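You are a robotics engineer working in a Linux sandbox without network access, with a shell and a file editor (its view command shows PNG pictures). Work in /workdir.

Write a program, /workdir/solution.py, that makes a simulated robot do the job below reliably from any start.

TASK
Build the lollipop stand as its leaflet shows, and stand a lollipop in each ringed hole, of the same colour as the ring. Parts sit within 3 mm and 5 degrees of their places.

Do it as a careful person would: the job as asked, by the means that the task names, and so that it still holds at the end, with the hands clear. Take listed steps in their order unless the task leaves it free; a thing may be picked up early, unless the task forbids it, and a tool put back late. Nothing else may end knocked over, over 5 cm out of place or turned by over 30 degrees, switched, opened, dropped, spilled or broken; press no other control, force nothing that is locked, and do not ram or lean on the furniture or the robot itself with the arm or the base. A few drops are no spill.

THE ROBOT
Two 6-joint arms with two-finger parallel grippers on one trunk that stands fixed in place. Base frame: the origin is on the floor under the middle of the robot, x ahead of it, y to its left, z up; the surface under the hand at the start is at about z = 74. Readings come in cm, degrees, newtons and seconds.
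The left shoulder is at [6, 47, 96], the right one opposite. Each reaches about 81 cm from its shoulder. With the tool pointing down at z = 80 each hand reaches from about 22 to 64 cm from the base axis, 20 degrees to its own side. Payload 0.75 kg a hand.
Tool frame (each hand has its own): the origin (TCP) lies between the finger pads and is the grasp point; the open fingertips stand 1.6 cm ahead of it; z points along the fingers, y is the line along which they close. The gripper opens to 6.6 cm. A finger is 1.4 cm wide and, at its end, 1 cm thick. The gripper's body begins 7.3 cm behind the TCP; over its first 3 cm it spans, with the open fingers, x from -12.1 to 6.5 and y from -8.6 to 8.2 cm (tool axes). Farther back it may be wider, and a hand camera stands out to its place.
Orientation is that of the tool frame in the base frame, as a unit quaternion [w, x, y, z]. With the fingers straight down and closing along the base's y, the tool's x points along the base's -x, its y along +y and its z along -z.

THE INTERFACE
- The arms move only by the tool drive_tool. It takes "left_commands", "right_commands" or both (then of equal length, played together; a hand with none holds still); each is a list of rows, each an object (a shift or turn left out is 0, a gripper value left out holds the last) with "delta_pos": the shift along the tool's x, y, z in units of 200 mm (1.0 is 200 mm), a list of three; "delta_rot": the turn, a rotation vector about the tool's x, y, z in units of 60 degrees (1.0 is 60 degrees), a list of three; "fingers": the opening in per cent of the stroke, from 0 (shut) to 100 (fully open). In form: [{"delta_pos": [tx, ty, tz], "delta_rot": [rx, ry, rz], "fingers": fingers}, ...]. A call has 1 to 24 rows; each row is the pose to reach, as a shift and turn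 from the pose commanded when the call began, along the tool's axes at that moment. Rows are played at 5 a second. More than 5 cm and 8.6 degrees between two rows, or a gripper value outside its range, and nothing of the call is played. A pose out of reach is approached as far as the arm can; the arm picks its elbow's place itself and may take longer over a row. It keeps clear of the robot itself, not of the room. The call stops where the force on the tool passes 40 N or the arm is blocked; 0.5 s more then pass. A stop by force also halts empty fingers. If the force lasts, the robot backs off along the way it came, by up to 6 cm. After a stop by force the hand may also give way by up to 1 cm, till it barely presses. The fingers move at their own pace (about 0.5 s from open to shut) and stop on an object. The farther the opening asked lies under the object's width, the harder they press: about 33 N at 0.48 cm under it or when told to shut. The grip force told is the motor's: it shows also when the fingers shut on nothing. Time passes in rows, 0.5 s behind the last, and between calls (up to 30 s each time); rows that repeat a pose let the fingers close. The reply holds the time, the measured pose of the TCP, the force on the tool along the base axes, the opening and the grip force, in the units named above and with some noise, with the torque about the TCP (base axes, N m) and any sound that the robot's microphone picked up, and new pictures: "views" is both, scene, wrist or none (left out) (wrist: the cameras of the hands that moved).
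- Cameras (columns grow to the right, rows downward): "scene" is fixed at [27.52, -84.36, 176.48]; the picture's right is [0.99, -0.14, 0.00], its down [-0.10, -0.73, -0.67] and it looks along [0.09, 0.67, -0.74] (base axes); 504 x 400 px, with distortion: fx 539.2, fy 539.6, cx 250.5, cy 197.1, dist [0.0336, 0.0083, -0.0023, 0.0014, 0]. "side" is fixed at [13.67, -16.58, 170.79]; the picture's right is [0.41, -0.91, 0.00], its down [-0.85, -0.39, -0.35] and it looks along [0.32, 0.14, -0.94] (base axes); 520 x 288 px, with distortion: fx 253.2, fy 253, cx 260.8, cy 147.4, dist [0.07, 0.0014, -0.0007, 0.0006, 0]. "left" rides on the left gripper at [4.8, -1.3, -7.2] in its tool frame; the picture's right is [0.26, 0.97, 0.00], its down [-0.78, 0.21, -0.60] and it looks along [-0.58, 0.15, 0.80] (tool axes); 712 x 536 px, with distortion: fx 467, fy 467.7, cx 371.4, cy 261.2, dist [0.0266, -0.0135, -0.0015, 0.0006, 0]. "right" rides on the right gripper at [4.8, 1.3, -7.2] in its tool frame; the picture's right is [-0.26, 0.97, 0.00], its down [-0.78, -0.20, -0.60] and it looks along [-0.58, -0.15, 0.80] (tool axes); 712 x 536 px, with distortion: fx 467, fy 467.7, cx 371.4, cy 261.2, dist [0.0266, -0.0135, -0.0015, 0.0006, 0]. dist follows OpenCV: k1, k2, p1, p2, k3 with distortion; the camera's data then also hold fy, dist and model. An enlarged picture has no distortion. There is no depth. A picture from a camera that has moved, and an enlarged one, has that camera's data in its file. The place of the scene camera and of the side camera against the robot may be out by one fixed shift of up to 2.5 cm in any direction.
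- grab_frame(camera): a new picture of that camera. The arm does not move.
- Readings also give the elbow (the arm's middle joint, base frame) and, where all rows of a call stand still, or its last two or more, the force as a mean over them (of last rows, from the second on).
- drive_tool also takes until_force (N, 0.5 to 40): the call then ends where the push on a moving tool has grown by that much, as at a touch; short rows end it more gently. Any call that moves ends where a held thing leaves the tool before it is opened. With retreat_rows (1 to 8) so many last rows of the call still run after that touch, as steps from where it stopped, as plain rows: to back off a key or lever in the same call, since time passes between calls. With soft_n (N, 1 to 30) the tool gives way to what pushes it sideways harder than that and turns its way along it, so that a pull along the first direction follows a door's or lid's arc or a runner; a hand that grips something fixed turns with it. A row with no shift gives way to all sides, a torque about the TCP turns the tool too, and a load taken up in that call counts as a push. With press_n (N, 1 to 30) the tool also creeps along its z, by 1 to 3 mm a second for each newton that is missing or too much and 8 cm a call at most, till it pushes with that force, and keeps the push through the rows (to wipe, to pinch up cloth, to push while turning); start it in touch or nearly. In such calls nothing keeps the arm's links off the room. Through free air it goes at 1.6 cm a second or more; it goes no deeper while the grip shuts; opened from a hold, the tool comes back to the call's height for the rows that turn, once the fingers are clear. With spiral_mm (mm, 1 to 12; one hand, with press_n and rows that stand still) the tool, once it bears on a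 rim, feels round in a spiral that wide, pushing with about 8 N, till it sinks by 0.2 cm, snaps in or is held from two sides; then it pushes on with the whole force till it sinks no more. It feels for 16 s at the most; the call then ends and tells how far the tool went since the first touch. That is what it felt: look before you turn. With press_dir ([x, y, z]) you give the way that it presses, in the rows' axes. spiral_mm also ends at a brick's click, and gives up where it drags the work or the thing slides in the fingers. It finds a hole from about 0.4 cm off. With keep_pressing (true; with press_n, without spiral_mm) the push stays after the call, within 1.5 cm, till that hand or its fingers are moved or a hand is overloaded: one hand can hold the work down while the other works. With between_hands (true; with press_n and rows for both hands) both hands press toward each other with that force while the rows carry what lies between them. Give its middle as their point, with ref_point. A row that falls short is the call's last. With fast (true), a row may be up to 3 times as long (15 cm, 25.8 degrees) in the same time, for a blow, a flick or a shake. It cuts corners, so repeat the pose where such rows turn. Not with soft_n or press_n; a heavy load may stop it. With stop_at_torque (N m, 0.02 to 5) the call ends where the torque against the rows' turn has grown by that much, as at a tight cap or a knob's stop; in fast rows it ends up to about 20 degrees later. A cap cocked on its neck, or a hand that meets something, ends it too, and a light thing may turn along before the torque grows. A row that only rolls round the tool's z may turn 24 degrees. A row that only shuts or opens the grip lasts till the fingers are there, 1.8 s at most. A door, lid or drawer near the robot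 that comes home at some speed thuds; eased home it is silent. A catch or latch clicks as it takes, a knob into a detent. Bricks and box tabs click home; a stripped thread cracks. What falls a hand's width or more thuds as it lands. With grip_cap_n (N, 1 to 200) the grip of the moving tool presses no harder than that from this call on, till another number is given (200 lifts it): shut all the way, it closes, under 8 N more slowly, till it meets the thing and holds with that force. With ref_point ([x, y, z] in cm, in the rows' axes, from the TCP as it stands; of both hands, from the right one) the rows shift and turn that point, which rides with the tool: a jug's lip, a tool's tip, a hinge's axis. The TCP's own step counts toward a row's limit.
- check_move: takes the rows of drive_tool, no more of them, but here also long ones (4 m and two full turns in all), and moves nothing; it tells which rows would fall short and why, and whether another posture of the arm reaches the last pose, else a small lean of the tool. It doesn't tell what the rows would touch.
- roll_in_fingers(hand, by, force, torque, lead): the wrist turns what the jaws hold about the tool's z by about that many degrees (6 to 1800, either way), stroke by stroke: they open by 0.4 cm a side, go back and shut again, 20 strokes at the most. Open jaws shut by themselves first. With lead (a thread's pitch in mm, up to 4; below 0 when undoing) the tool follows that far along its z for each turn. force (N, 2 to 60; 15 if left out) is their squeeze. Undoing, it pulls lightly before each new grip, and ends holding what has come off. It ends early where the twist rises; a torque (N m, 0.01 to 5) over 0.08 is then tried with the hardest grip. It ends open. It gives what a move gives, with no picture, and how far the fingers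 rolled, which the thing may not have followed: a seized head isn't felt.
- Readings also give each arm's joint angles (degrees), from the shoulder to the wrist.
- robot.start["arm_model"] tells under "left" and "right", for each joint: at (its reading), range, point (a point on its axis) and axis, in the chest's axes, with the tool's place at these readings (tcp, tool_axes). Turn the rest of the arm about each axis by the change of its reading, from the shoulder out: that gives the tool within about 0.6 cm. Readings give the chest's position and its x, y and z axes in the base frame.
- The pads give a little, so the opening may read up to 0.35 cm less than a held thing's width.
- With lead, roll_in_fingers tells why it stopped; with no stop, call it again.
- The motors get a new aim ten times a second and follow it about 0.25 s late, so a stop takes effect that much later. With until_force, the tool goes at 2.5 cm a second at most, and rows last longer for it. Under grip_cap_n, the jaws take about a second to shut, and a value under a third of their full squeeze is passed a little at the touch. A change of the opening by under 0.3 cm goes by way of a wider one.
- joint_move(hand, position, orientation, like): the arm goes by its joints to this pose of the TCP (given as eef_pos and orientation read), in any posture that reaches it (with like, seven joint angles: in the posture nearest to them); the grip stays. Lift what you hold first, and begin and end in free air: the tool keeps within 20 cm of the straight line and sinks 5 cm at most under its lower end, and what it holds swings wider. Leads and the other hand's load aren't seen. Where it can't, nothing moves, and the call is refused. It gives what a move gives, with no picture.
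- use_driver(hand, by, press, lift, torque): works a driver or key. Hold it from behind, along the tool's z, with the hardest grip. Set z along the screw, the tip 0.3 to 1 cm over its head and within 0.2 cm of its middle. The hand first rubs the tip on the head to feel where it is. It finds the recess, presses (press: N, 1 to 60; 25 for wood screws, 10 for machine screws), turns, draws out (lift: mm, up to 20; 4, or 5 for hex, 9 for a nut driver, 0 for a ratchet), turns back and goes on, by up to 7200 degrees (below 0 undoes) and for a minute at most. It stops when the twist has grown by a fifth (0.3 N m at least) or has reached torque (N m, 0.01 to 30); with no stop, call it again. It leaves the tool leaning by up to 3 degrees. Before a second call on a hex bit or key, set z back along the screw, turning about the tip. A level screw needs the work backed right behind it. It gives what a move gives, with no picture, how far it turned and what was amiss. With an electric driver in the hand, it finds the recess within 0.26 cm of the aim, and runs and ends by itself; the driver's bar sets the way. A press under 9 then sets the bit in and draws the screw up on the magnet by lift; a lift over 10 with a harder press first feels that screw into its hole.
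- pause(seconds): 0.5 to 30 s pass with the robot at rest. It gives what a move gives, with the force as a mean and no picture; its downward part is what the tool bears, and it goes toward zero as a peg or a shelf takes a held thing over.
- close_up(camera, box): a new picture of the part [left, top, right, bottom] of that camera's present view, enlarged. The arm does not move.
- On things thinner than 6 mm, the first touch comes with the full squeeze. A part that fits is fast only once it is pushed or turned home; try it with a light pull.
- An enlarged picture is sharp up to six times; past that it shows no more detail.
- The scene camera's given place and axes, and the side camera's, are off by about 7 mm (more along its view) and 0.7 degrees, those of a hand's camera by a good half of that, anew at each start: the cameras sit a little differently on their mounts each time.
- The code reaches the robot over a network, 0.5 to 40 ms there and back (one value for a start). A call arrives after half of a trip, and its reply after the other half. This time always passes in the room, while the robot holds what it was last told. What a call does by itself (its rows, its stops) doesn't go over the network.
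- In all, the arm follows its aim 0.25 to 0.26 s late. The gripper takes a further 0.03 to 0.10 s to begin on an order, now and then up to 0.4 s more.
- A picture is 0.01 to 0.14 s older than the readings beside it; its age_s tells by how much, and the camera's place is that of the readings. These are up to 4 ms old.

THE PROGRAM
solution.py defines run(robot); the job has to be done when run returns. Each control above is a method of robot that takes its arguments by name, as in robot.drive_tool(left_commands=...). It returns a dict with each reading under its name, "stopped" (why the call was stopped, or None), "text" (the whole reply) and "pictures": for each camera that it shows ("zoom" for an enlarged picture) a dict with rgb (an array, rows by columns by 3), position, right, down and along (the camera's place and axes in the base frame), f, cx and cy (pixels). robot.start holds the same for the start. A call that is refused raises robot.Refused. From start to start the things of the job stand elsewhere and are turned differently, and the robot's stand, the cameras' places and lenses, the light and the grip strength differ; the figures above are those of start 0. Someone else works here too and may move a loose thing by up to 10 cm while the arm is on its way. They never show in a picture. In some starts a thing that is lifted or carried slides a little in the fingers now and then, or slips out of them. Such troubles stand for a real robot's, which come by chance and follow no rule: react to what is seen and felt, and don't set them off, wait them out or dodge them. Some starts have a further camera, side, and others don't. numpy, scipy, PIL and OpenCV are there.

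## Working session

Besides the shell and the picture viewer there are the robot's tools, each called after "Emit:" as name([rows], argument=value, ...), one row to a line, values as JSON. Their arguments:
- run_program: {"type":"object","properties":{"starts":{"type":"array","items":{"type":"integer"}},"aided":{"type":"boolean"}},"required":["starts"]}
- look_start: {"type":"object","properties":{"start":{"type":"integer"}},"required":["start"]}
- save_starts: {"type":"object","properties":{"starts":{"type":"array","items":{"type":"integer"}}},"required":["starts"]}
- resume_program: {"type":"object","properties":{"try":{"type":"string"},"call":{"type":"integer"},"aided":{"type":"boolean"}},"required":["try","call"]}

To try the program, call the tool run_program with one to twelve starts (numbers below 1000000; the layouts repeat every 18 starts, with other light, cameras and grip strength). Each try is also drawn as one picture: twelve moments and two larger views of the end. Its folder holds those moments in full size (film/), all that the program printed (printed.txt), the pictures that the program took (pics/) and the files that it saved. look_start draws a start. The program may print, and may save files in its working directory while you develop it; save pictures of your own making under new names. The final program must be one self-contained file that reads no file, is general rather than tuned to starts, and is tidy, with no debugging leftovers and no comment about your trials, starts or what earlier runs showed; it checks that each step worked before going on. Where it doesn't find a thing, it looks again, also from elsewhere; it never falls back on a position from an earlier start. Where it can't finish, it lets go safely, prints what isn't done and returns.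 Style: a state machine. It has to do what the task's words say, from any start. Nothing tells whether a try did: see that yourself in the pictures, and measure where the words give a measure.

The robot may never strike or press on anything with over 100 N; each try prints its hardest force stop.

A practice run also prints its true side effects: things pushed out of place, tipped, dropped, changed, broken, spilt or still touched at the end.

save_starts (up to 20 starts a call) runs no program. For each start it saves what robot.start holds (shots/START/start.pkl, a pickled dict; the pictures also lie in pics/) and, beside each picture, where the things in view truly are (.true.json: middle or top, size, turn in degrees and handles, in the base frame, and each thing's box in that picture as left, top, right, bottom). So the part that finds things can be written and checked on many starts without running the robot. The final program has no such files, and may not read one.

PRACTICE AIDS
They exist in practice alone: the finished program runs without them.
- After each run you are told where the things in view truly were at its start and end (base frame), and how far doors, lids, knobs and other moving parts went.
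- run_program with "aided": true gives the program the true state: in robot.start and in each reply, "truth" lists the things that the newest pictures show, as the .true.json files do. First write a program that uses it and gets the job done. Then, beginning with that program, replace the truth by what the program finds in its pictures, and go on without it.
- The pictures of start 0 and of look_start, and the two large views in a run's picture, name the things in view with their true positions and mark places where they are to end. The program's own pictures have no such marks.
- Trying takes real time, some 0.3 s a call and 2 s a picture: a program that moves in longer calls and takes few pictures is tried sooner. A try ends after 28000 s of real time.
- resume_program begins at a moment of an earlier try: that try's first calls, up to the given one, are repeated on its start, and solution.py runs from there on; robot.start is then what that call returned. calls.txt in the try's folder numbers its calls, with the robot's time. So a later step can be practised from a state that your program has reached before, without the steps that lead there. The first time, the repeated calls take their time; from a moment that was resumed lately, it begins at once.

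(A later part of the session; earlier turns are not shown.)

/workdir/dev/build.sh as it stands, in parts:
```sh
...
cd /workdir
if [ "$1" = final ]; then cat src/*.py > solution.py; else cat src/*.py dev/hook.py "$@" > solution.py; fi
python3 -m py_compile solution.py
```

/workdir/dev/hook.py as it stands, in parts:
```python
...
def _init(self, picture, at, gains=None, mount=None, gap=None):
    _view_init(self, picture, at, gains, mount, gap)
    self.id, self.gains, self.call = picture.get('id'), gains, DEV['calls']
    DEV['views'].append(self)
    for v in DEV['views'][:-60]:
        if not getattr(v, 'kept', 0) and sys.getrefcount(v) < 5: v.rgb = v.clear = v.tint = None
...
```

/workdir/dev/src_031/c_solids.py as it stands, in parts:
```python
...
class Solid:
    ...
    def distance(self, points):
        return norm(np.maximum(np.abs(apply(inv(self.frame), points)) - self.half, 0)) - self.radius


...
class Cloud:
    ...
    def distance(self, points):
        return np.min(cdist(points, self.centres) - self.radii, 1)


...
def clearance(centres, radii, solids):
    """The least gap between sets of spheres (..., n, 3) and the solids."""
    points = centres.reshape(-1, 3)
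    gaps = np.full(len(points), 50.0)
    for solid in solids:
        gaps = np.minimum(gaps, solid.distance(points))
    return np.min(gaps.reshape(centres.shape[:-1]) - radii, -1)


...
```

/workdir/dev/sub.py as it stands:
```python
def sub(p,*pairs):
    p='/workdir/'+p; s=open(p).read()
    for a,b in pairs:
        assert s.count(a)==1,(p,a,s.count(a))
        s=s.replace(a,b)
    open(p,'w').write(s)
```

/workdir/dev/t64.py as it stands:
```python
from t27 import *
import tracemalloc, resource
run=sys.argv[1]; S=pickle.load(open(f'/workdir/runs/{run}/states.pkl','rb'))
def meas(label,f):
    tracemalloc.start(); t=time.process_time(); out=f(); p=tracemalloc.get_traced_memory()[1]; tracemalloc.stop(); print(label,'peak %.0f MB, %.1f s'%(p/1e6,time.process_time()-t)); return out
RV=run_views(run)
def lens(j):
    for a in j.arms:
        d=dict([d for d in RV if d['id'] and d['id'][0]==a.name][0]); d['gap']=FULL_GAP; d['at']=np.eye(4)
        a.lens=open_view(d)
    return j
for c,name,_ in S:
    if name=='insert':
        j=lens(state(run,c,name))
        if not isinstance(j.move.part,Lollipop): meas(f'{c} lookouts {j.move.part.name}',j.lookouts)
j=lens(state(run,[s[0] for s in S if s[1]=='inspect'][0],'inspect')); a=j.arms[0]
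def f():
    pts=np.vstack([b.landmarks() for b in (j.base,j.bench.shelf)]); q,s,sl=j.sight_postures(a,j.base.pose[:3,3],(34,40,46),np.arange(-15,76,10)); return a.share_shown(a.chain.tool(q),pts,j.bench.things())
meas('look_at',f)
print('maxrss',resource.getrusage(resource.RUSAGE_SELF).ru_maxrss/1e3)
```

```bash
cd /workdir; cat src/d_vision.py
```

```text
# ---------------------------------------------------------------- pictures

# hue, hue tolerance, and least and most saturation of each colour
TINTS = {
    'red': (-2, 15, 0.36, 2), 'orange': (25, 13, 0.44, 2), 'yellow': (49, 14, 0.36, 2),
    'green': (120, 40, 0.18, 2), 'blue': (210, 24, 0.28, 2), 'purple': (263, 26, 0.24, 2),
    'pink': (-28, 18, 0.16, 2), 'brown': (18, 14, 0.22, 0.48), 'wood': (28, 16, 0.22, 0.62),
    'print': (22, 32, 0.40, 2),
}


def hue_saturation(rgb):
    a = rgb[..., 0] - (rgb[..., 1] + rgb[..., 2]) / 2
    b = (rgb[..., 1] - rgb[..., 2]) * 0.866
    return np.degrees(np.arctan2(b, a)), np.hypot(a, b) / (rgb.max(-1) + 12)


def likeness(hue, saturation, colour):
    """How much pixels look like a colour, from 0 to 1."""
    middle, tolerance, least, most = TINTS[colour]
    by_hue = np.clip(2.5 - 2 * np.abs(wrap(hue - middle)) / tolerance, 0, 1)
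    return by_hue * np.clip(0.5 + np.minimum(1.5 * (saturation / least - 1), 8 * (most - saturation)), 0, 1)


def white_balance(rgb):
    """Channel gains that turn the bright, nearly colourless parts of a picture grey."""
    pixels = np.asarray(rgb, np.float32)[::4, ::4].reshape(-1, 3)
    level = pixels.mean(1)
    pixels = pixels[(level > 0.6 * np.percentile(level, 90)) & (pixels.max(1) < 250)]
    gains = np.ones(3, np.float32)
    for limit in (0.3, 0.15, 0.1):
        grey = pixels[hue_saturation(pixels * gains)[1] < limit]
        if len(grey) > 50:
            gains = np.median(grey.mean(1, keepdims=True) / (grey + 1), axis=0).astype(np.float32)
    return gains / gains.mean()


def told_pose(picture):
    axes = np.column_stack([picture['right'], picture['down'], picture['along']])
    return pose(Rotation.from_matrix(axes).as_matrix(), picture['position'])


def finger_corners(side, gap):
    """Corners of one finger's hull in the tool frame."""
    sections = ((1.6, 0.5, 0.15, 0.3), (-3.6, 2.5, 0.5, 2.5), (-4.8, 3.0, 0.5, 2.5))
    return np.array([(sx * half, side * (gap / 2 + y), z)
                     for z, half, *ys in sections for y in ys for sx in (-1, 1)])


class View:
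    """A picture with its lens and the camera's pose; a hand's view also knows where its fingers are."""

    def __init__(self, picture, at, gains=None, mount=None, gap=None):
        gains = white_balance(picture['rgb']) if gains is None else gains
        self.rgb = cv2.GaussianBlur(np.asarray(picture['rgb'], np.float32) * gains, (0, 0), 0.7)
        self.height, self.width = self.rgb.shape[:2]
        self.focal = np.array([picture['f'], picture.get('fy', picture['f'])])
        self.centre = np.array([picture['cx'], picture['cy']])
        self.dist = np.asarray(picture.get('dist', np.zeros(5)), float)
        self.at, self.mount, self.gap = at, mount, gap
        self.arm = self.joints = self.tint = None
        self.clear = np.zeros((self.height, self.width), np.uint8)
        self.clear[3:-3, 3:-3] = 1
        if mount is not None:
            self.hide_fingers([apply(inv(mount), finger_corners(side, gap)) for side in (-1, 1)])

    def hide_fingers(self, hulls):
        """Hides the fingers: where they are expected, and what is as dark and grey as they are nearby."""
        def covered(shifts):
            mask = np.zeros_like(self.clear)
            for corners in hulls:
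                pixels = self.pixels(corners[:, None] + shifts).reshape(-1, 2)
                cv2.fillConvexPoly(mask, cv2.convexHull(np.round(pixels).astype(np.int32)), 1)
            return mask > 0

        sure, near = covered(np.zeros(3)), covered(0.4 * np.r_[np.eye(3), -np.eye(3)])
        channels = cv2.split(self.rgb)
        most, least = np.max(channels, 0), np.min(channels, 0)
        alike = (most < 1.5 * np.median(most[sure]) + 8) & (least > 0.65 * most - 6)
        self.clear[cv2.dilate(np.uint8(sure | near & alike), np.ones((5, 5))) > 0] = 0

    def pixels(self, points):
        """Projects points given in the camera's frame."""
        xy = np.clip(points[..., :2] / np.maximum(points[..., 2:], 0.2), -6, 6)
        x, y = xy[..., 0], xy[..., 1]
        k1, k2, p1, p2, k3 = self.dist
        r2 = np.minimum(x * x + y * y, 1.5)
        radial = 1 + r2 * (k1 + r2 * (k2 + r2 * k3))
        u = x * radial + 2 * p1 * x * y + p2 * (r2 + 2 * x * x)
        v = y * radial + 2 * p2 * x * y + p1 * (r2 + 2 * y * y)
        return np.stack([u, v], -1) * self.focal + self.centre

    def local(self, T):
        return inv(self.at) @ T

    def in_frame(self, frame):
        view = copy.copy(self)
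        view.at = inv(frame) @ self.at
        return view

    def project(self, points):
        return self.pixels(apply(inv(self.at), points))

    def rays(self, pixels):
        K = np.array([[self.focal[0], 0, self.centre[0]], [0, self.focal[1], self.centre[1]], [0, 0, 1]])
        xy = cv2.undistortPoints(np.asarray(pixels, float).reshape(-1, 1, 2), K, self.dist).reshape(-1, 2)
        rays = np.column_stack([xy, np.ones(len(xy))]) @ self.at[:3, :3].T
        return (rays / np.linalg.norm(rays, axis=1, keepdims=True)).reshape(np.shape(pixels)[:-1] + (3,))

    def on_level(self, pixels, z):
        """Where the pixels' rays meet the level plane at height z."""
        rays, eye = self.rays(pixels), self.at[:3, 3]
        return eye + rays * ((z - eye[2]) / np.minimum(rays[..., 2:], -0.02))

    def sample(self, pixels):
        """Colours at the pixels, and whether each is in plain view."""
        shape = pixels.shape[:-1]
        grid = pixels.reshape(shape[0], -1, 2).astype(np.float32)
        colours = cv2.remap(self.rgb, grid, None, cv2.INTER_LINEAR, borderMode=cv2.BORDER_REPLICATE)
        seen = cv2.remap(self.clear, grid, None, cv2.INTER_NEAREST)
        return colours.reshape(shape + (3,)), seen.reshape(shape) > 0

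    def colours_at(self, points):
        """Colours of points in the room, and whether each is in plain view."""
        local = apply(inv(self.at), points)
        colours, seen = self.sample(self.pixels(local))
        return colours, seen & (local[..., 2] > 1)

    def shows(self, points, slant=90):
        return self.colours_at(points)[1] & (angle_between(self.at[:3, 3] - points, UP) < slant)

    def mask(self, colour):
        """The pixels of a colour, in a picture of half the size."""
        if self.tint is None:
            self.tint = hue_saturation(self.rgb[::2, ::2])
        return ((likeness(*self.tint, colour) > 0.5) & (self.clear[::2, ::2] > 0)).astype(np.uint8)


# ---------------------------------------------------------------- fitting outlines to pictures

@dataclass
class Edge:
    """Points along a part of a thing's outline; the cue tells how its inner side looks."""
    name: str
    cue: str
    points: np.ndarray
    along: np.ndarray
    outward: np.ndarray

    def without(self, dropped):
        return Edge(self.name, self.cue, self.points[~dropped], self.along[~dropped], self.outward[~dropped])


def line_edge(name, cue, a, b, outward, count):
    a, b = np.asarray(a, float), np.asarray(b, float)
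    points = a + (np.arange(count)[:, None] + 0.5) / count * (b - a)
    return Edge(name, cue, points, np.tile(unit(b - a), (count, 1)), np.tile(outward, (count, 1)))


def arc_edge(name, cue, centre, radius, count, axes=np.eye(3), span=(0, 360)):
    angles = np.radians(span[0] + (np.arange(count)[:, None] + 0.5) / count * (span[1] - span[0]))
    radial = np.cos(angles) * axes[:, 0] + np.sin(angles) * axes[:, 1]
    return Edge(name, cue, centre + radius * radial, np.cross(axes[:, 2], radial), radial)


def stands_out(inner, outer, cue):
    """How well two colours suit the two sides of an edge, up to 1. A 'plain' thing may be lighter or darker."""
    if cue in TINTS:
        return likeness(*hue_saturation(inner), cue) - likeness(*hue_saturation(outer), cue)
    ratios = np.log((inner + 25) / (outer + 25))
    if cue == 'light':
        return np.minimum(4 * ratios.mean(-1), 1)
    plain = np.clip(3 - 10 * hue_saturation(inner)[1], 0, 1) * np.clip(inner.mean(-1) / 25 - 2, 0, 1)
    return plain * np.minimum(np.maximum(7 * ratios.max(-1), -4 * ratios.min(-1)), 1)


def seek_edge(view, T, edge, reach):
    """Looks for an edge across its projection: pixels found, their normals, and which were seen and found."""
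    points = apply(T, edge.points)
    pixels = view.pixels(points)
    along = view.pixels(points + 0.01 * edge.along @ T[:3, :3].T) - pixels
    outward = view.pixels(points + 0.01 * edge.outward @ T[:3, :3].T) - pixels
    normals = along[:, ::-1] * [1, -1] / (np.linalg.norm(along, axis=1, keepdims=True) + 1e-9)
    normals *= np.where(np.sum(normals * outward, 1) < 0, -1, 1)[:, None]
    steps = np.arange(-round(2 * reach) - 6, round(2 * reach) + 7) / 2
    colours, clear = view.sample(pixels[:, None] + steps[:, None] * normals[:, None])
    offsets = steps[6:-6]
    drop = stands_out(colours[:, 3:-9], colours[:, 9:-3], edge.cue) * (clear[:, 3:-9] & clear[:, 9:-3])
    best = np.argmax(drop * (1 - 0.4 * (offsets / reach) ** 2), 1)
    rows = np.arange(len(best))
    contrast = np.linalg.norm(colours[:, 2:] - colours[:, :-2], axis=2)
    near = best[:, None] + 5 + np.arange(-3, 4)
    peak = near[rows, np.argmax(contrast[rows[:, None], near], 1)]
    a, b, c = (contrast[rows, peak + k] for k in (-1, 0, 1))
    offset = steps[peak + 1] + 0.5 * np.clip(0.5 * (a - c) / np.minimum(a - 2 * b + c, -1e-6), -1, 1)
    seen = clear[:, len(steps) // 2] & (points[:, 2] > 1)
    return pixels + offset[:, None] * normals, normals, seen, seen & (drop[rows, best] > 0.22)


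@dataclass
class Fit:
    """A fitted pose, its information matrix and, for each named edge, the points in all, seen and matched."""
    pose: np.ndarray
    information: np.ndarray
    counts: dict

    def total(self, names):
        rows = [row for name, row in self.counts.items() if not names or name in names]
        return np.sum(rows, axis=0) if rows else np.zeros(3)

    def seen(self, *names):
        return int(self.total(names)[1])

    def matched(self, *names):
        return int(self.total(names)[2])

    def share(self, *names):
        return self.matched(*names) / max(self.seen(*names), 1)


NOT_FOUND = Fit(None, None, {})


def doubt(turn, move, about=np.eye(4)):
    """The covariance of a pose that may be out by `turn` and `move` in a frame that is given relative to it."""
    R, p = about[:3, :3], about[:3, 3]
    spreads = np.block([[R, np.zeros((3, 3))], [np.radians(np.cross(p, R.T).T), R]])
    spreads = spreads * np.r_[np.broadcast_to(turn, 3), np.broadcast_to(move, 3)]
    return spreads @ spreads.T


def fit_outline(outline, views, guess, covariance, reaches, slack=2.0, start=None):
    """Moves a thing from a guessed pose, as far as its covariance allows, onto its edges in the views.

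    outline(eye) lists its edges as seen from a point; reaches are the search widths in pixels, round by round.
    """
    prior = np.linalg.inv(covariance)
    T, information, counts = guess if start is None else start, prior, {}
    for reach in reaches:
        finds = []
        for view in views:
            local = view.local(T)
            edges = [edge for edge in outline(inv(local)[:3, 3]) if len(edge.points)]
            if edges:
                names = np.concatenate([[edge.name] * len(edge.points) for edge in edges])
                points = np.concatenate([edge.points for edge in edges])
                sought = map(np.concatenate, zip(*(seek_edge(view, local, edge, reach) for edge in edges)))
                finds.append((view, names, points, *sought))
        scale = max(0.5 * slack, reach / 4)
        for _ in range(4):
            information, tallies = prior.copy(), []
            pull = -prior @ to_twist(inv(guess) @ T)
            for view, names, points, pixels, normals, seen, found in finds:
                local = view.local(T)
                P = apply(local, points)
                miss = np.sum((view.pixels(P) - pixels) * normals, 1)
                n = normals * view.focal / P[:, 2:]
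                n = np.column_stack([n, -np.sum(n * P[:, :2], 1) / P[:, 2]]) @ local[:3, :3]
                J = np.column_stack([np.radians(np.cross(points, n)), n])
                weights = found * 0.25 / (scale ** 2 + miss ** 2)
                information += J.T @ (J * weights[:, None])
                pull -= J.T @ (weights * miss)
                tallies.append((names, np.column_stack([np.ones(len(miss)), seen, found & (np.abs(miss) < slack)])))
            T = T @ from_twist(np.linalg.solve(information, pull))
        counts = {}
        for names, tally in tallies:
            for name in set(names):
                counts[name] = counts.get(name, 0) + tally[names == name].sum(0)
    return Fit(T, information, counts)
```

```bash
cd /workdir/dev; cat sub.py; python3 - <<'EOF'
from sub import sub
sub('src/c_solids.py',("""    gaps = np.full(len(points), 50.0)
    for solid in solids:
        gaps = np.minimum(gaps, solid.distance(points))
""","""    gaps = np.full(len(points), 50.0)
    for first, solid in itertools.product(range(0, len(points), 8000), solids):
        batch = slice(first, first + 8000)
        gaps[batch] = np.minimum(gaps[batch], solid.distance(points[batch]))
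"""))
sub('dev/hook.py',("DEV['views'][:-60]","DEV['views'][:-4]"))
EOF
python3 t64.py 032_start130
```

```text
def sub(p,*pairs):
    p='/workdir/'+p; s=open(p).read()
    for a,b in pairs:
        assert s.count(a)==1,(p,a,s.count(a))
        s=s.replace(a,b)
    open(p,'w').write(s)
72 lookouts post peak 14 MB, 0.5 s
94 lookouts post peak 12 MB, 0.3 s
118 lookouts shelf peak 19 MB, 0.8 s
140 lookouts sign peak 21 MB, 0.8 s
look_at peak 9 MB, 0.2 s
maxrss 275.172
```

```bash
cd /workdir; cat src/e_parts.py
```

```text
# ---------------------------------------------------------------- the parts

TABLE = 74.0
RING_RADIUS = 1.35
PAD = 0.65  # how far the middle of the finger pads lies ahead of the tool's origin
SPINS = pose(rz(np.arange(0, 360, 10)))


def rod_edges(name, cue, eye, radius, low, high, count, ends):
    """The silhouette of a rod along z: its two sides and the named ends."""
    axes = rz(heading(eye))
    spread = math.degrees(math.acos(min(radius / max(norm(eye[:2]), 1e-6), 1)))
    edges, count = [], math.ceil(count * min(1.3 * norm(unit(eye)[:2]), 1))
    for side in (-1, 1):
        outward = axes @ rz(side * spread)[:, 0]
        edges.append(line_edge(name, cue, radius * outward + low * UP, radius * outward + high * UP, outward, count))
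    for z, sense in ((low, -1), (high, 1)):
        if z in ends:
            span = (spread, 360 - spread) if (eye[2] - z) * sense > 0 else (-spread, spread)
            edges.append(arc_edge(ends[z], cue, z * UP, radius, round(4 + 12 * radius), axes, span))
            edges[-1].outward = edges[-1].outward + sense * UP
    return edges


def passes_rod(eye, points, radius, low, high):
    """Whether the lines of sight to the points go through a rod along z."""
    rays = points - eye
    limits = np.sort((np.array([low, high]) - eye[2]) / (rays[:, 2:] + 1e-9), 1)
    nearest = -rays[:, :2] @ eye[:2] / (np.sum(rays[:, :2] ** 2, 1) + 1e-9)
    return norm(eye[:2] + rays[:, :2] * np.clip(nearest, *limits.T)[:, None]) < radius


def pitch(direction):
    """How far a direction in the tool frame is turned from the fingers toward the side that the camera looks at."""
    return np.degrees(np.arctan2(-direction[..., 0], direction[..., 2]))


@dataclass
class Hold:
    """A way to hold a part."""
    points: list  # where the pads may take it
    width: float
    opening: float
    cost: float = 0.0
    skew: float = 3.5  # how far the closing line may be from square
    depth: float = PAD  # how far ahead of the tool's origin the point lies
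    banks: tuple = (0,)  # how the closing line may slope
    for_seat: bool = True

    @property
    def release(self):
        return self.width + 1.1

    def is_filled(self, gap):
        return max(self.width - 0.6, 0.08) < gap < self.width + 0.4


class Part:
    """A thing on the table: where it is, how it looks, the room that it takes and how it is held.

    `turns` leave it the same, and `resting` is how it lies on a level. It goes into its seat by `depth`,
    of which it may slide the last `drop` by itself. With `telling` outline points in view, it should be seen.
    """
    blocks, holds, turns, depth, drop, resting, telling = (), (), np.eye(4)[None], 0.0, 0.0, None, 100
    pushes = ((1, 0), (2, 1.5), (5, 2))  # downward and wiggling forces with which it is coaxed home

    def __init__(self, name):
        self.name, self.pose = name, None

    def skew(self, closing):
        """How far a closing line, given in the part's frame, is from square to its faces."""
        return 90 - np.abs(90 - angle_between(closing, (1, 0, 0)))

    def grips(self, at, hold):
        """Its poses in the tool frame for all the ways to take it by a hold."""
        level_axis = at[:3, np.argmin(np.abs(at[2, :2]))]
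        azimuth, lean, bank = grid(heading(level_axis) + np.arange(0, 360, 10), np.arange(-72, 73, 4), hold.banks)
        R = np.swapaxes(tool_axes(azimuth, lean, 180) @ rx(bank), 1, 2) @ at[:3, :3]
        R = R[self.skew(R[:, 1]) < hold.skew]
        return np.concatenate([pose(R, hold.depth * UP - R @ point) for point in np.array(hold.points)])

    def settled(self, helds, hold):
        """Its poses in the tool frame once the fingers have shut on it."""
        return helds

    def refit(self, views, guess, covariance, hinge):
        """Fits the part near a guess; it may have swung about the z axis of a hinge."""
        swings = range(-18, 19, 6)
        fits = [fit_outline(self.outline, views, guess, covariance, (16, 10, 6, 4, 3), start=start)
                for start in hinge @ pose(rz(swings)) @ inv(hinge) @ guess]
        return fits[np.argmax([fit.matched() - 0.15 * abs(swing) for fit, swing in zip(fits, swings)])]

    def is_located(self, fit):
        """Whether a fit tells its pose well enough to take it."""
        return self.is_seen(fit)

    def solids(self, at=None):
        return [block(self.pose if at is None else at, *sizes) for sizes in self.blocks]

    def spheres(self):
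        """Spheres (x, y, z, radius) that stand for the part while it is carried."""
        rows = []
        for *spans, radius in self.blocks:
            size = max(radius, 0.7)
            inset = size - radius
            steps = [np.linspace(a + inset, b - inset, math.ceil((b - a) / 2.5) + 1) if b - a > 2 * inset
                     else [(a + b) / 2] for a, b in spans]
            rows += [(*point, size) for point in itertools.product(*steps)]
        return np.array(rows)


class Board(Part):
    """A drilled board; its frame lies in the middle of the top, x toward the back, y to the left."""
    size, rings, holes = (), {}, ()

    def __init__(self, name):
        super().__init__(name)
        x, y = self.size[0] / 2, self.size[1] / 2
        self.blocks = (((-x, x), (-y, y), (-self.size[2], 0), 0.0),)
        self.edges = [arc_edge(colour, colour, np.r_[xy, 0], RING_RADIUS, 36) for colour, xy in self.rings.items()]
        for s in (-1, 1):
            self.edges.append(line_edge('rim', 'light', (s * x, -y, 0), (s * x, y, 0), (s, 0, 0), 40))
            self.edges.append(line_edge('rim', 'light', (-x, s * y, 0), (x, s * y, 0), (0, s, 0), round(4 * x)))

    def outline(self, eye):
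        return self.edges

    def landmarks(self):
        return apply(self.pose, np.vstack([edge.points[::12] for edge in self.edges]))

    def is_seen(self, fit):
        return (fit.matched(*self.rings) > 40 and fit.share(*self.rings) > 0.5
                and fit.matched('rim') > 20 and fit.share('rim') > 0.4)


class Base(Board):
    size = (12.0, 22.0, 2.6)
    rings = {'orange': (-3.7, -7.5), 'green': (-3.7, -2.5), 'yellow': (-3.7, 2.5), 'red': (-3.7, 7.5)}
    holes = ((3.5, 8.6), (3.5, -8.6))


class Shelf(Board):
    size = (4.8, 20.4, 1.8)
    rings = {'pink': (-0.8, -5.0), 'blue': (-0.8, 0.0), 'purple': (-0.8, 5.0)}
    holes = ((0.0, 8.6), (0.0, -8.6))
    slot = (1.5, 0.0)
    depth, resting = 1.5, shift(z=1.8)
    holds = [Hold([(0, y, -0.55) for y in (0, -2.5, 2.5, -5, 5)], 4.8, opening, cost)
             for opening, cost in ((6.4, 0), (5.5, 1.5))]

    def grip_cost(self, held):
        return (norm(held[:, :3, 3] - PAD * UP) / 3.5) ** 2 + (pitch(-held[:, :3, 2]) / 50) ** 2


class Rod(Part):
    """A part that is round about its z axis."""
    turns, telling = SPINS, 50

    def skew(self, closing):
        return np.abs(90 - angle_between(closing, UP))


class Post(Rod):
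    """A rod with a pin at each end; its frame lies in its middle, z along it."""
    radius, half, pin_radius, pin = 1.0, 3.5, 0.5, 1.5
    blocks = (((0, 0), (0, 0), (-2.8, 2.8), 1.05), ((0, 0), (0, 0), (-4.6, 4.6), 0.5))
    depth, resting, turns = 1.5, pose(ry(90), UP), np.concatenate([SPINS, SPINS @ pose(rx(180))])
    holds = [Hold([(0, 0, 2.0), (0, 0, -2.0)], 2.0, opening, cost) for opening, cost in ((3.7, 0), (2.7, 1.5))]

    def grip_cost(self, held):
        return ((pitch(held[:, :3, 3] - PAD * UP) - 20) / 70) ** 2

    def outline(self, eye):
        end = self.half + self.pin - 0.05
        body = rod_edges('body', 'wood', eye, self.radius, -self.half, self.half, 24,
                         {-self.half: 'shoulder', self.half: 'shoulder'})
        pins = rod_edges('pin', 'wood', eye, self.pin_radius, self.half, end, 6, {end: 'pin'})
        pins += rod_edges('pin', 'wood', eye, self.pin_radius, -end, -self.half, 6, {-end: 'pin'})
        return ([edge.without(passes_rod(eye, edge.points, self.pin_radius + 0.1, -end, end)) for edge in body]
                + [edge.without(passes_rod(eye, edge.points, self.radius + 0.1, -self.half, self.half))
                   for edge in pins])

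    def is_seen(self, fit):
        return fit.matched() > 20 and fit.share() > 0.45


class Sign(Part):
    """A printed panel with a tab below; its frame lies in the middle of the panel's lower edge, x toward the back."""
    half_width, height, half_tab, tab, half_thickness = 7.0, 10.6, 3.0, 1.7, 0.15
    blocks = (((0, 0), (-6.9, 6.9), (0.1, 10.5), 0.15), ((0, 0), (-2.9, 2.9), (-1.6, 0), 0.15))
    depth, drop, pushes = 1.45, 0.2, ((0, 0), (1, 1), (3, 1.5))
    holds = [Hold([(0, y, 8.6) for y in (0, -2.5, 2.5, -5, 5)], 0.3, 4.5)]
    straddle = Hold([(0, y, 10.0) for y in (0, -2.5, 2.5)], 0.3, 5.0)

    def grip_cost(self, held):
        return ((pitch(-held[:, :3, 2]) - 20) / 70) ** 2 + (apply(inv(held), [PAD * UP])[:, 0, 1] / 4) ** 2

    def outline(self, eye):
        w, h, t, d = self.half_width, self.height, self.half_tab, -self.tab
        lines = [('top', (-w, h), (w, h), (0, 1), 40), ('tab', (-t, d), (t, d), (0, -1), 18)]
        for s in (-1, 1):
            lines += [('side', (s * w, 0), (s * w, h), (s, 0), 30), ('foot', (s * t, 0), (s * w, 0), (0, -1), 12),
                      ('tab', (s * t, d), (s * t, 0), (s, 0), 5)]
        edges = []
        for name, a, b, outward, count in lines:
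            facing = (eye[1:] - a) @ outward > 0
            x = self.half_thickness * np.sign(eye[0]) * (-1 if facing else 1)
            edges.append(line_edge(name, 'print', (x, *a), (x, *b), (x, *outward), count))
        return edges

    def is_seen(self, fit):
        return fit.matched() > 40 and fit.share('top', 'side', 'foot') > 0.4


class Lollipop(Rod):
    """Its frame lies in the middle of the head, z pointing away from the stick."""
    radius, stick_radius, neck, length = 1.36, 0.19, 2.6, 7.5
    blocks = (((0, 0), (0, 0), (0, 0), 1.35), ((0, 0), (0, 0), (-7.3, -2), 0.25))
    depth, drop, resting, pushes = 1.45, 0.3, pose(ry(-81.2), 1.35 * UP), ((0, 0), (0, 1))
    holds = [Hold([(0, 0, 0)], 2.64, 4.3, 0, 42), Hold([(0, 0, 0)], 2.64, 3.3, 1.5, 42),
             Hold([(0, 0, 0)], 2.64, 3.3, 2.5, 50, 0.9, (0, -12, 12), False),
             Hold([(0, 0, z) for z in (-3.3, -4.4, -5.5)], 0.38, 1.4, 2.5, 4, 1.1, (0, -8, 8, -16, 16), False),
             Hold([(0, 0, z) for z in (-3.8, -5.2)], 0.38, 2.6, 4, 46, 1.1, (0, -10, 10), False)]
    straddle = Hold([], 2.64, 3.0)

    def __init__(self, colour):
        super().__init__(colour + ' lollipop')
        self.colour = colour

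    def grip_cost(self, held):
        """The hand's own camera has to see the tip, between the fingers and past the head."""
        angle, skew = pitch(-held[:, :3, 2]), np.abs(held[:, 1, 2])
        return np.where((angle > 58) & (angle < 100) & (skew < 0.2), ((angle - 74) / 16) ** 2 + (skew / 0.15) ** 2, np.inf)

    def settled(self, helds, hold):
        """Pads that shut on the stick turn it square."""
        if hold.width > 1:
            return helds
        along = unit(helds[..., :3, 2] * [1, 0, 1])
        across = np.broadcast_to((0, 1, 0), along.shape)
        point = inv(helds)[..., 2, :] @ (0, 0, hold.depth, 1)
        R = np.stack([np.cross(across, along), across, along], -1)
        return pose(R, hold.depth * UP - along * point[..., None])

    def rolled(self, way):
        """Its pose after its head is pushed along the table; the tip trails."""
        stick = -self.length * self.pose[:3, 2]
        return pose(rz(heading(stick - way) - heading(stick)) @ self.pose[:3, :3], self.pose[:3, 3] + way)

    def head_outline(self, eye):
        share = min(self.radius ** 2 / (eye @ eye), 0.9)
        return [arc_edge('head', self.colour, eye * share, self.radius * math.sqrt(1 - share), 48,
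                         turn_onto(UP, unit(eye)))]

    def outline(self, eye):
        head = self.head_outline(eye)[0]
        stick = rod_edges('stick', 'plain', eye, self.stick_radius, -self.length, -self.neck - 0.2, 20,
                          {-self.length: 'tip'})
        return [head.without(head.points[:, 2] < -0.8 * self.radius),
                *(edge.without(self.is_covered(eye, edge.points)) for edge in stick)]

    def is_covered(self, eye, points):
        """Whether the head or the wrapper's neck lies on the lines of sight to the points."""
        behind_head = norm(np.cross(unit(points - eye), eye)) < self.radius + 0.05
        return behind_head | passes_rod(eye, points, 0.5, -self.neck, -1)

    def stick_evidence(self, views, head, directions, margin):
        """How well the pictures show a coloured neck, and a stick, that go from the head in each direction."""
        steps = np.r_[1.8, 2.2, np.linspace(3.0, 7.0, 9), [self.length] * 3]
        beyond = np.r_[np.zeros(12), margin, 2 * margin]
        weights = np.array([[1, 1] + [0] * 12, [0, 0] + [1] * 9 + [2, -2, -1]]).T
        total, count = np.array([0.5, 0]), np.array([1, 3])
        for view in views:
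            eye = view.at[:3, 3]
            points = head + directions[:, None] * steps[:, None]
            across = unit(np.cross(directions, head - eye))[:, None]
            points += np.cross(unit(points - eye), across) * beyond[:, None]
            (middle, seen), *sides = (view.colours_at(points + k * margin * across) for k in (0, -1, 1))
            evidence = np.clip(np.minimum(*(stands_out(middle, side, 'plain') for side, _ in sides)), 0, 1)
            evidence[:, :2] = likeness(*hue_saturation(middle[:, :2]), self.colour)
            seen &= norm(np.cross(unit(points - eye), head - eye)) > self.radius + 0.1
            total = total + (evidence * seen) @ weights
            count = count + seen @ np.maximum(weights, 0)
        return (total / count).T

    def refit(self, views, guess, covariance, hinge):
        asides = np.stack(grid((0, -1.3, 1.3), (0, -1.3, 1.3), [0]), -1) @ views[0].at[:3, :3].T
        fits = (fit_outline(self.head_outline, views, guess, covariance, (28, 16, 9, 5, 3), start=start)
                for start in pose(p=asides) @ guess)
        fit = max(fits, key=Fit.matched)
        if self.is_standing():
            return fit
        head, stick = fit.pose[:3, 3], -guess[:3, 2]
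        across = unit(np.cross(hinge[:3, 2], stick))
        swing, sway = grid(np.arange(-36, 36.1, 0.75), np.arange(-8, 8.1, 0.5))
        directions = (rz(swing) @ ry(sway))[..., 0] @ np.array([stick, across, np.cross(stick, across)])
        scores = self.stick_evidence(views, head, directions, 0.33)[1] - (swing / 120) ** 2 - (sway / 25) ** 2
        guess = pose(turn_onto(stick, directions[np.argmax(scores)]) @ guess[:3, :3], head)
        whole = fit_outline(self.outline, views, guess, doubt((2, 2, 0.01), 0.04), (5, 4, 3))
        return whole if self.is_located(whole) else fit

    def is_seen(self, fit, least_share=0.45):
        return fit.matched('head') > 12 and max(fit.share('head'), fit.share('stick')) > least_share

    def is_located(self, fit):
        return self.is_seen(fit) and (self.is_standing() or fit.matched('stick') >= 12)

    def is_standing(self):
        return self.pose is not None and self.pose[2, 2] > 0.9
```

```bash
cd /workdir; cut -c1-200 runs/032_start132/log.txt | head -120
```

```text
[0 0s] find_base 
[0 0s] calibrate_arms 
right [0.3  0.34 0.31 0.71 0.36 0.4  0.5  0.48] [ 0.    0.26 -0.89  0.43 -0.34 -3.13 -0.2  -0.17 -0.    0.   -0.   -0.14 -0.24 -0.18 -0.06  0.18 -0.07 -0.21] [47.31  1.66 76.68] 0.14123073367335717
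left [0.3  0.34 0.3  0.7  0.36 0.4  0.51 0.49 0.43 0.2  0.86 0.41 0.32 0.53 0.41 0.64] [-0.17  0.25 -0.12 -0.58 -3.26  0.52  0.06 -0.36 -0.   -0.01  0.1   0.03 -0.15  0.06  0.01  0.22 -0.3  -0.48] [47
[36 88s] find_parts 
    shelf [37.   2.4 75.9]; sign [ 48.1 -22.1  76.4]; post [ 38.3 -22.   79.6]; post [ 40.8 -28.6  79.6]; pink [58.7 12.8 75.4]; blue [34.4 34.7 75.3]; purple [57.3 35.2 75.4]; orange [30.1 25.4 75.4]
[36 88s] choose 
[36 88s] approach ('pink lollipop', 'left', 7.1, array([30.76,  9.8 ]), 'h0')
     fit0 pink lollipop turn [-1.3  0.5 -0. ] move [-0.18  0.01  0.12] head 37/48 stick 37/38 tip 6/6
     fit1 pink lollipop turn [0.5 0.3 0. ] move [-0.08 -0.02  0.07] head 36/48 stick 34/34 tip 6/6
[39 105s] grasp 
     miss [-0.02 -0.11  0.16] F [-3.1, 3.0, 0.6]
     gap 2.54
[43 112s] carry 
[44 115s] lay_down 
[45 117s] release 
[47 120s] choose 
[47 120s] approach ('red lollipop', 'left', 13.8, array([30.69, -2.7 ]), 'h4')
     fit2 red lollipop turn [-4.9 -4.9  0. ] move [ 0.04  0.01 -0.06] head 39/48 stick 16/34 tip 0/6
[48 125s] choose 
[48 125s] approach ('red lollipop', 'left', 13.3, array([30.69, -2.7 ]), 'h4')
     fit3 red lollipop turn [-7.5 -8.8  0. ] move [ 0.12  0.   -0.01] head 40/48 stick 18/24 tip 6/6
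[49 127s] choose 
[49 127s] approach ('red lollipop', 'left', 12.8, array([30.69, -2.7 ]), 'h3')
     fit4 red lollipop turn [ 7.8 -0.6 -0. ] move [-0.01  0.01 -0.02] head 38/48 stick 26/26 tip 6/6
[50 130s] choose 
[50 130s] approach ('red lollipop', 'left', 14.0, array([30.69, -2.7 ]), 'h4')
     fit5 red lollipop turn [-5.4 -1.1  0. ] move [ 0.01 -0.02 -0.02] head 37/48 stick 19/26 tip 5/6
     fit6 red lollipop turn [ 0.7 -0.4 -0. ] move [ 0.05 -0.06 -0.03] head 40/47 stick 23/28 tip 3/6
[52 133s] grasp 
     miss [-0.04  0.04 -0.06] F [-5.3, 3.9, 1.3]
     gap 0.03
Setback: the fingers missed the red lollipop.
[56 141s] recover 
[58 143s] survey 
[76 185s] find_parts 
    shelf [37.   2.5 75.8]; sign [ 48.1 -22.   76.4]; post [ 38.3 -22.   79.6]; post [ 40.9 -28.6  79.7]; pink [30.9 10.  75.4]; blue [34.4 34.7 75.4]; purple [57.3 35.2 75.3]; orange [30.1 25.5 75.4]
[76 185s] choose 
[76 185s] approach ('red lollipop', 'left', 13.8, array([ 33.16, -12.69]), 'h4')
     fit7 red lollipop turn [-5.1 -5.2 -0. ] move [-0.    0.02 -0.05] head 41/48 stick 29/34 tip 0/6
[78 201s] choose 
[78 201s] approach ('red lollipop', 'left', 13.3, array([30.72, -2.68]), 'h4')
     fit8 red lollipop turn [-7.2 -8.8  0. ] move [ 0.08 -0.02 -0.  ] head 40/48 stick 17/24 tip 4/6
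[79 203s] choose 
[79 203s] approach ('red lollipop', 'left', 12.8, array([30.72, -2.68]), 'h3')
     fit9 red lollipop turn [ 8.1  0.1 -0. ] move [ 0.04  0.   -0.04] head 40/48 stick 26/26 tip 6/6
[80 205s] choose 
[80 205s] approach ('red lollipop', 'right', 13.6, array([ 38.16, -12.72]), 'h4')
     fit10 red lollipop turn [ 9.8 -0.  -0. ] move [-0.01  0.05  0.08] head 40/48 stick 19/22 tip 5/6
     fit11 red lollipop turn [ 0.3  0.  -0. ] move [-0.05 -0.02 -0.01] head 32/38 stick 5/24 tip 1/6
[83 238s] grasp 
     miss [ 0.07 -0.03  0.1 ] F [-5.4, -5.0, 1.3]
     gap 0.0
Setback: the fingers missed the red lollipop.
[86 243s] recover 
[88 246s] survey 
[104 282s] find_parts 
    shelf [37.   2.4 75.9]; sign [ 48.1 -22.   76.4]; post [ 38.3 -22.   79.6]; post [ 40.9 -28.6  79.7]; pink [30.9  9.9 75.4]; blue [34.5 34.7 75.3]; purple [57.3 35.2 75.3]; orange [30.1 25.5 75.3]
[104 282s] choose 
[104 282s] approach ('red lollipop', 'left', 13.9, array([ 33.18, -12.72]), 'h4')
     fit12 red lollipop turn [-3.9 -4.9 -0. ] move [ 0.05 -0.04 -0.03] head 41/48 stick 23/36 tip 0/6
[106 298s] choose 
[106 298s] approach ('red lollipop', 'left', 13.4, array([30.72, -2.71]), 'h4')
     fit13 red lollipop turn [-7.8 -8.9  0. ] move [ 0.06  0.04 -0.  ] head 37/48 stick 19/24 tip 6/6
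[107 300s] choose 
[107 300s] approach ('red lollipop', 'left', 12.9, array([ 38.18, -12.74]), 'h3')
     fit14 red lollipop turn [10.6 -1.  -0. ] move [-0.04  0.07 -0.02] head 38/48 stick 24/24 tip 5/6
[108 302s] choose 
[108 302s] approach ('red lollipop', 'right', 13.4, array([ 33.12, -30.22]), 'h3')
     fit15 red lollipop turn [ 1.9 -0.2 -0. ] move [ 0.07 -0.05  0.04] head 41/48 stick 18/18 tip 5/6
     fit16 red lollipop turn [-0.1 -0.2 -0. ] move [ 0.04  0.   -0.  ] head 29/39 stick 16/16 tip 6/6
[111 314s] grasp 
     miss [-0.1   0.04  0.04] F [-4.0, -4.3, 1.6]
     gap 0.0
Setback: the fingers missed the red lollipop.
[113 318s] recover 
[115 321s] survey 
[133 364s] find_parts 
    shelf [37.1  2.3 75.8]; sign [ 48.  -22.1  76.4]; post [ 40.9 -28.6  79.5]; post [ 38.3 -22.1  79.5]; pink [30.9  9.9 75.3]; blue [34.4 34.7 75.3]; purple [57.3 35.2 75.3]; orange [30.1 25.5 75.3]
[133 364s] choose 
[133 364s] approach ('red lollipop', 'left', 14.2, array([30.71, -2.79]), 'h4')
     fit17 red lollipop turn [-5.1 -5.2 -0. ] move [ 0.07  0.06 -0.03] head 41/48 stick 25/34 tip 0/6
[134 381s] choose 
[134 381s] approach ('red lollipop', 'left', 13.6, array([30.71, -2.79]), 'h4')
     fit18 red lollipop turn [-7.4 -8.7 -0. ] move [ 0.08 -0.01  0.  ] head 39/48 stick 19/24 tip 4/6
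[135 383s] choose 
[135 383s] approach ('red lollipop', 'left', 13.0, array([30.71, -2.79]), 'h3')
     fit19 red lollipop turn [ 8.2 -0.2 -0. ] move [ 0.    0.03 -0.03] head 39/48 stick 26/26 tip 6/6
[136 386s] choose 
[136 386s] approach ('red lollipop', 'left', 14.3, array([30.71, -2.79]), 'h4')
     fit20 red lollipop turn [-2.2  1.4  0. ] move [ 0.   -0.01  0.  ] head 42/48 stick 26/26 tip 5/6
     fit21 red lollipop turn [ 1.5 -0.2 -0. ] move [ 0.01 -0.01 -0.  ] head 40/48 stick 26/26 tip 6/6
[138 390s] grasp 
     miss [-0.17 -0.04 -0.04] F [-4.8, 4.8, 2.4]
     gap 0.0
Setback: the fingers missed the red lollipop.
[140 394s] recover 
[142 398s] survey 
[161 449s] find_parts 
    shelf [37.1  2.4 75.8]; sign [ 48.  -22.1  76.4]; post [ 40.9 -28.6  79.6]; post [ 38.3 -22.1  79.5]; pink [30.9  9.9 75.3]; blue [34.4 34.7 75.3]; purple [57.3 35.2 75.4]; orange [30.1 25.4 75.3]
[161 449s] survey 
[171 486s] find_parts 
    shelf [37.1  2.4 75.8]; sign [ 48.1 -22.   76.4]; post [ 40.9 -28.6  79.5]; post [ 38.3 -22.1  79.5]; pink [30.9  9.9 75.3]; blue [34.4 34.7 75.3]; purple [57.3 35.2 75.4]; orange [30.1 25.5 75.3]
[171 486s] survey 
[184 532s] find_parts 
    shelf [37.1  2.4 75.8]; sign [ 48.1 -22.   76.4]; post [ 40.9 -28.6  79.5]; post [ 38.3 -22.1  79.5]; pink [30.9  9.9 75.3]; blue [34.4 34.8 75.3]; purple [57.3 35.2 75.4]; orange [30.1 25.5 75.3]
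[184 532s] choose 
[184 532s] approach ('red lollipop', 'left', 14.0, array([30.7 , -2.74]), 'h4')
     fit22 red lollipop turn [-0.1 -1.  -0. ] move [ 0.12  0.01 -0.01] head 40/48 stick 25/40 tip 0/6
[186 553s] choose 
[186 553s] approach ('red lollipop', 'left', 13.9, array([30.7 , -2.74]), 'h4')
     fit23 red lollipop turn [-4.9 -5.4  0. ] move [ 0.01 -0.01 -0.02] head 38/48 stick 20/34 tip 0/6
[187 555s] choose 
[187 555s] approach ('red lollipop', 'left', 13.4, array([30.7 , -2.74]), 'h4')
     fit24 red lollipop turn [-6.2 -7.5 -0. ] move [0.07 0.03 0.  ] head 40/48 stick 16/24 tip 3/6
[188 558s] choose 
[188 558s] approach ('red lollipop', 'left', 12.9, array([30.7 , -2.74]), 'h3')
     fit25 red lollipop turn [8.  0.6 0. ] move [-0.04  0.05 -0.02] head 40/48 stick 26/26
[189 561s] choose 
[189 561s] approach ('red lollipop', 'left', 14.1, array([ 38.15, -12.78]), 'h4')
```

```bash
cd /workdir/dev; cat fv.py; sed -n 120,150p ../runs/032_start132/log.txt | cut -c1-170; rm -f ../v/m.png; python3 fv.py 3 600 032_start132:2,3,4,5,6,11,16,21,15
```

```text
"""fv.py COLS WIDTH run:index[,index..][:z] ...  shows fits (z = crop to the part)"""
from devlib import *
def part_of(f):
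    k=f['kind']; return Lollipop(f['name'].split()[0]) if k=='Lollipop' else globals()[k](f['name'])
def show(run,idx,zoom):
    F=pickle.load(open(f'/workdir/runs/{run}/fits.pkl','rb')); V={d['id']:d for d in run_views(run)}; out=[]
    for i in idx:
        f=F[i]
        for vid,at in f['views']:
            v=open_view(V[vid]); v.at=at; same=[g for g in F if any(x[0]==vid for x in g['views'])]; sc=2 if zoom else 1
            im=None
            for g in same:
                v.at=[x[1] for x in g['views'] if x[0]==vid][0]; im=draw(v,part_of(g).outline,g['pose'],im,scale=sc)
            if zoom:
                P=part_of(f); uv=v.project(apply(f['pose'],np.vstack([e.points for e in P.outline((inv(f['pose'])@v.at)[:3,3])])))
                lo=np.clip(uv.min(0)-40,0,[712,536]); hi=np.clip(uv.max(0)+40,0,[712,536]); im=im[int(lo[1])*sc:int(hi[1])*sc,int(lo[0])*sc:int(hi[0])*sc].copy()
            cv2.putText(im,f"{i%len(F)} c{f['call']} {f['state']}",(4,18),0,0.7,(0,255,255),2); out.append(im)
    return out
if __name__=='__main__':
    if len(sys.argv)==2:
        for i,f in enumerate(pickle.load(open(f'/workdir/runs/{sys.argv[1]}/fits.pkl','rb'))): print(i,f['call'],f['state'],f['name'],end='; ')
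        sys.exit()
    ims=[]
    for a in sys.argv[3:]:
        p=a.split(':'); ims+=show(p[0],[int(x) for x in p[1].split(',')],len(p)>2)
    mont(ims,'/workdir/v/m.png',int(sys.argv[1]),int(sys.argv[2]))
[189 561s] approach ('red lollipop', 'left', 14.1, array([ 38.15, -12.78]), 'h4')
     fit26 red lollipop turn [-4.5 -1.  -0. ] move [0.05 0.   0.  ] head 39/48 stick 16/20 tip 4/6
     fit27 red lollipop turn [-0.8  0.6 -0. ] move [ 0.01 -0.05 -0.02] head 38/47 stick 16/24 tip 2/6
[191 565s] grasp 
     miss [ 0.06 -0.04 -0.04] F [-4.8, 4.0, 1.0]
     gap 0.0
Setback: the fingers missed the red lollipop.
[193 569s] recover 
[195 572s] survey 
[214 624s] find_parts 
    shelf [37.   2.3 75.9]; sign [ 48.  -22.   76.4]; post [ 40.9 -28.6  79.5]; post [ 38.4 -22.   79.5]; pink [30.9  9.9 75.4]; blue [34.4 34.8 75.3]; purple [57.3 35.2 
[214 624s] survey 
[226 664s] find_parts 
    shelf [37.   2.3 75.9]; sign [ 48.1 -22.   76.4]; post [ 40.9 -28.6  79.5]; post [ 38.3 -22.   79.5]; pink [30.9  9.9 75.3]; blue [34.4 34.8 75.3]; purple [57.3 35.2 
[226 664s] choose 
[226 664s] approach ('red lollipop', 'right', 14.5, array([ 38.15, -12.8 ]), 'h4')
     fit28 red lollipop turn [ 2.  -2.6  0. ] move [0.06 0.07 0.03] head 43/48 stick 27/27
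[228 686s] choose 
[228 686s] approach ('red lollipop', 'right', 13.9, array([ 38.15, -12.8 ]), 'h4')
     fit29 red lollipop turn [-0.2  0.1 -0. ] move [ 0.02 -0.02  0.03] head 44/48 stick 26/29
     fit30 red lollipop turn [-0.   0.2  0. ] move [0.   0.04 0.02] head 36/40 stick 28/30
[230 690s] grasp 
     miss [0.03 0.02 0.12] F [-4.3, -4.9, 2.6]
     gap 0.3
[233 696s] carry 
[234 700s] lay_down 
[235 702s] release 
[237 705s] finish 
Not in place: post, post, shelf, sign, pink lollipop, blue lollipop, purple lollipop, orange lollipop, green lollipop, yellow lollipop, red lollipop.
real 893 s, cpu 156 s
```

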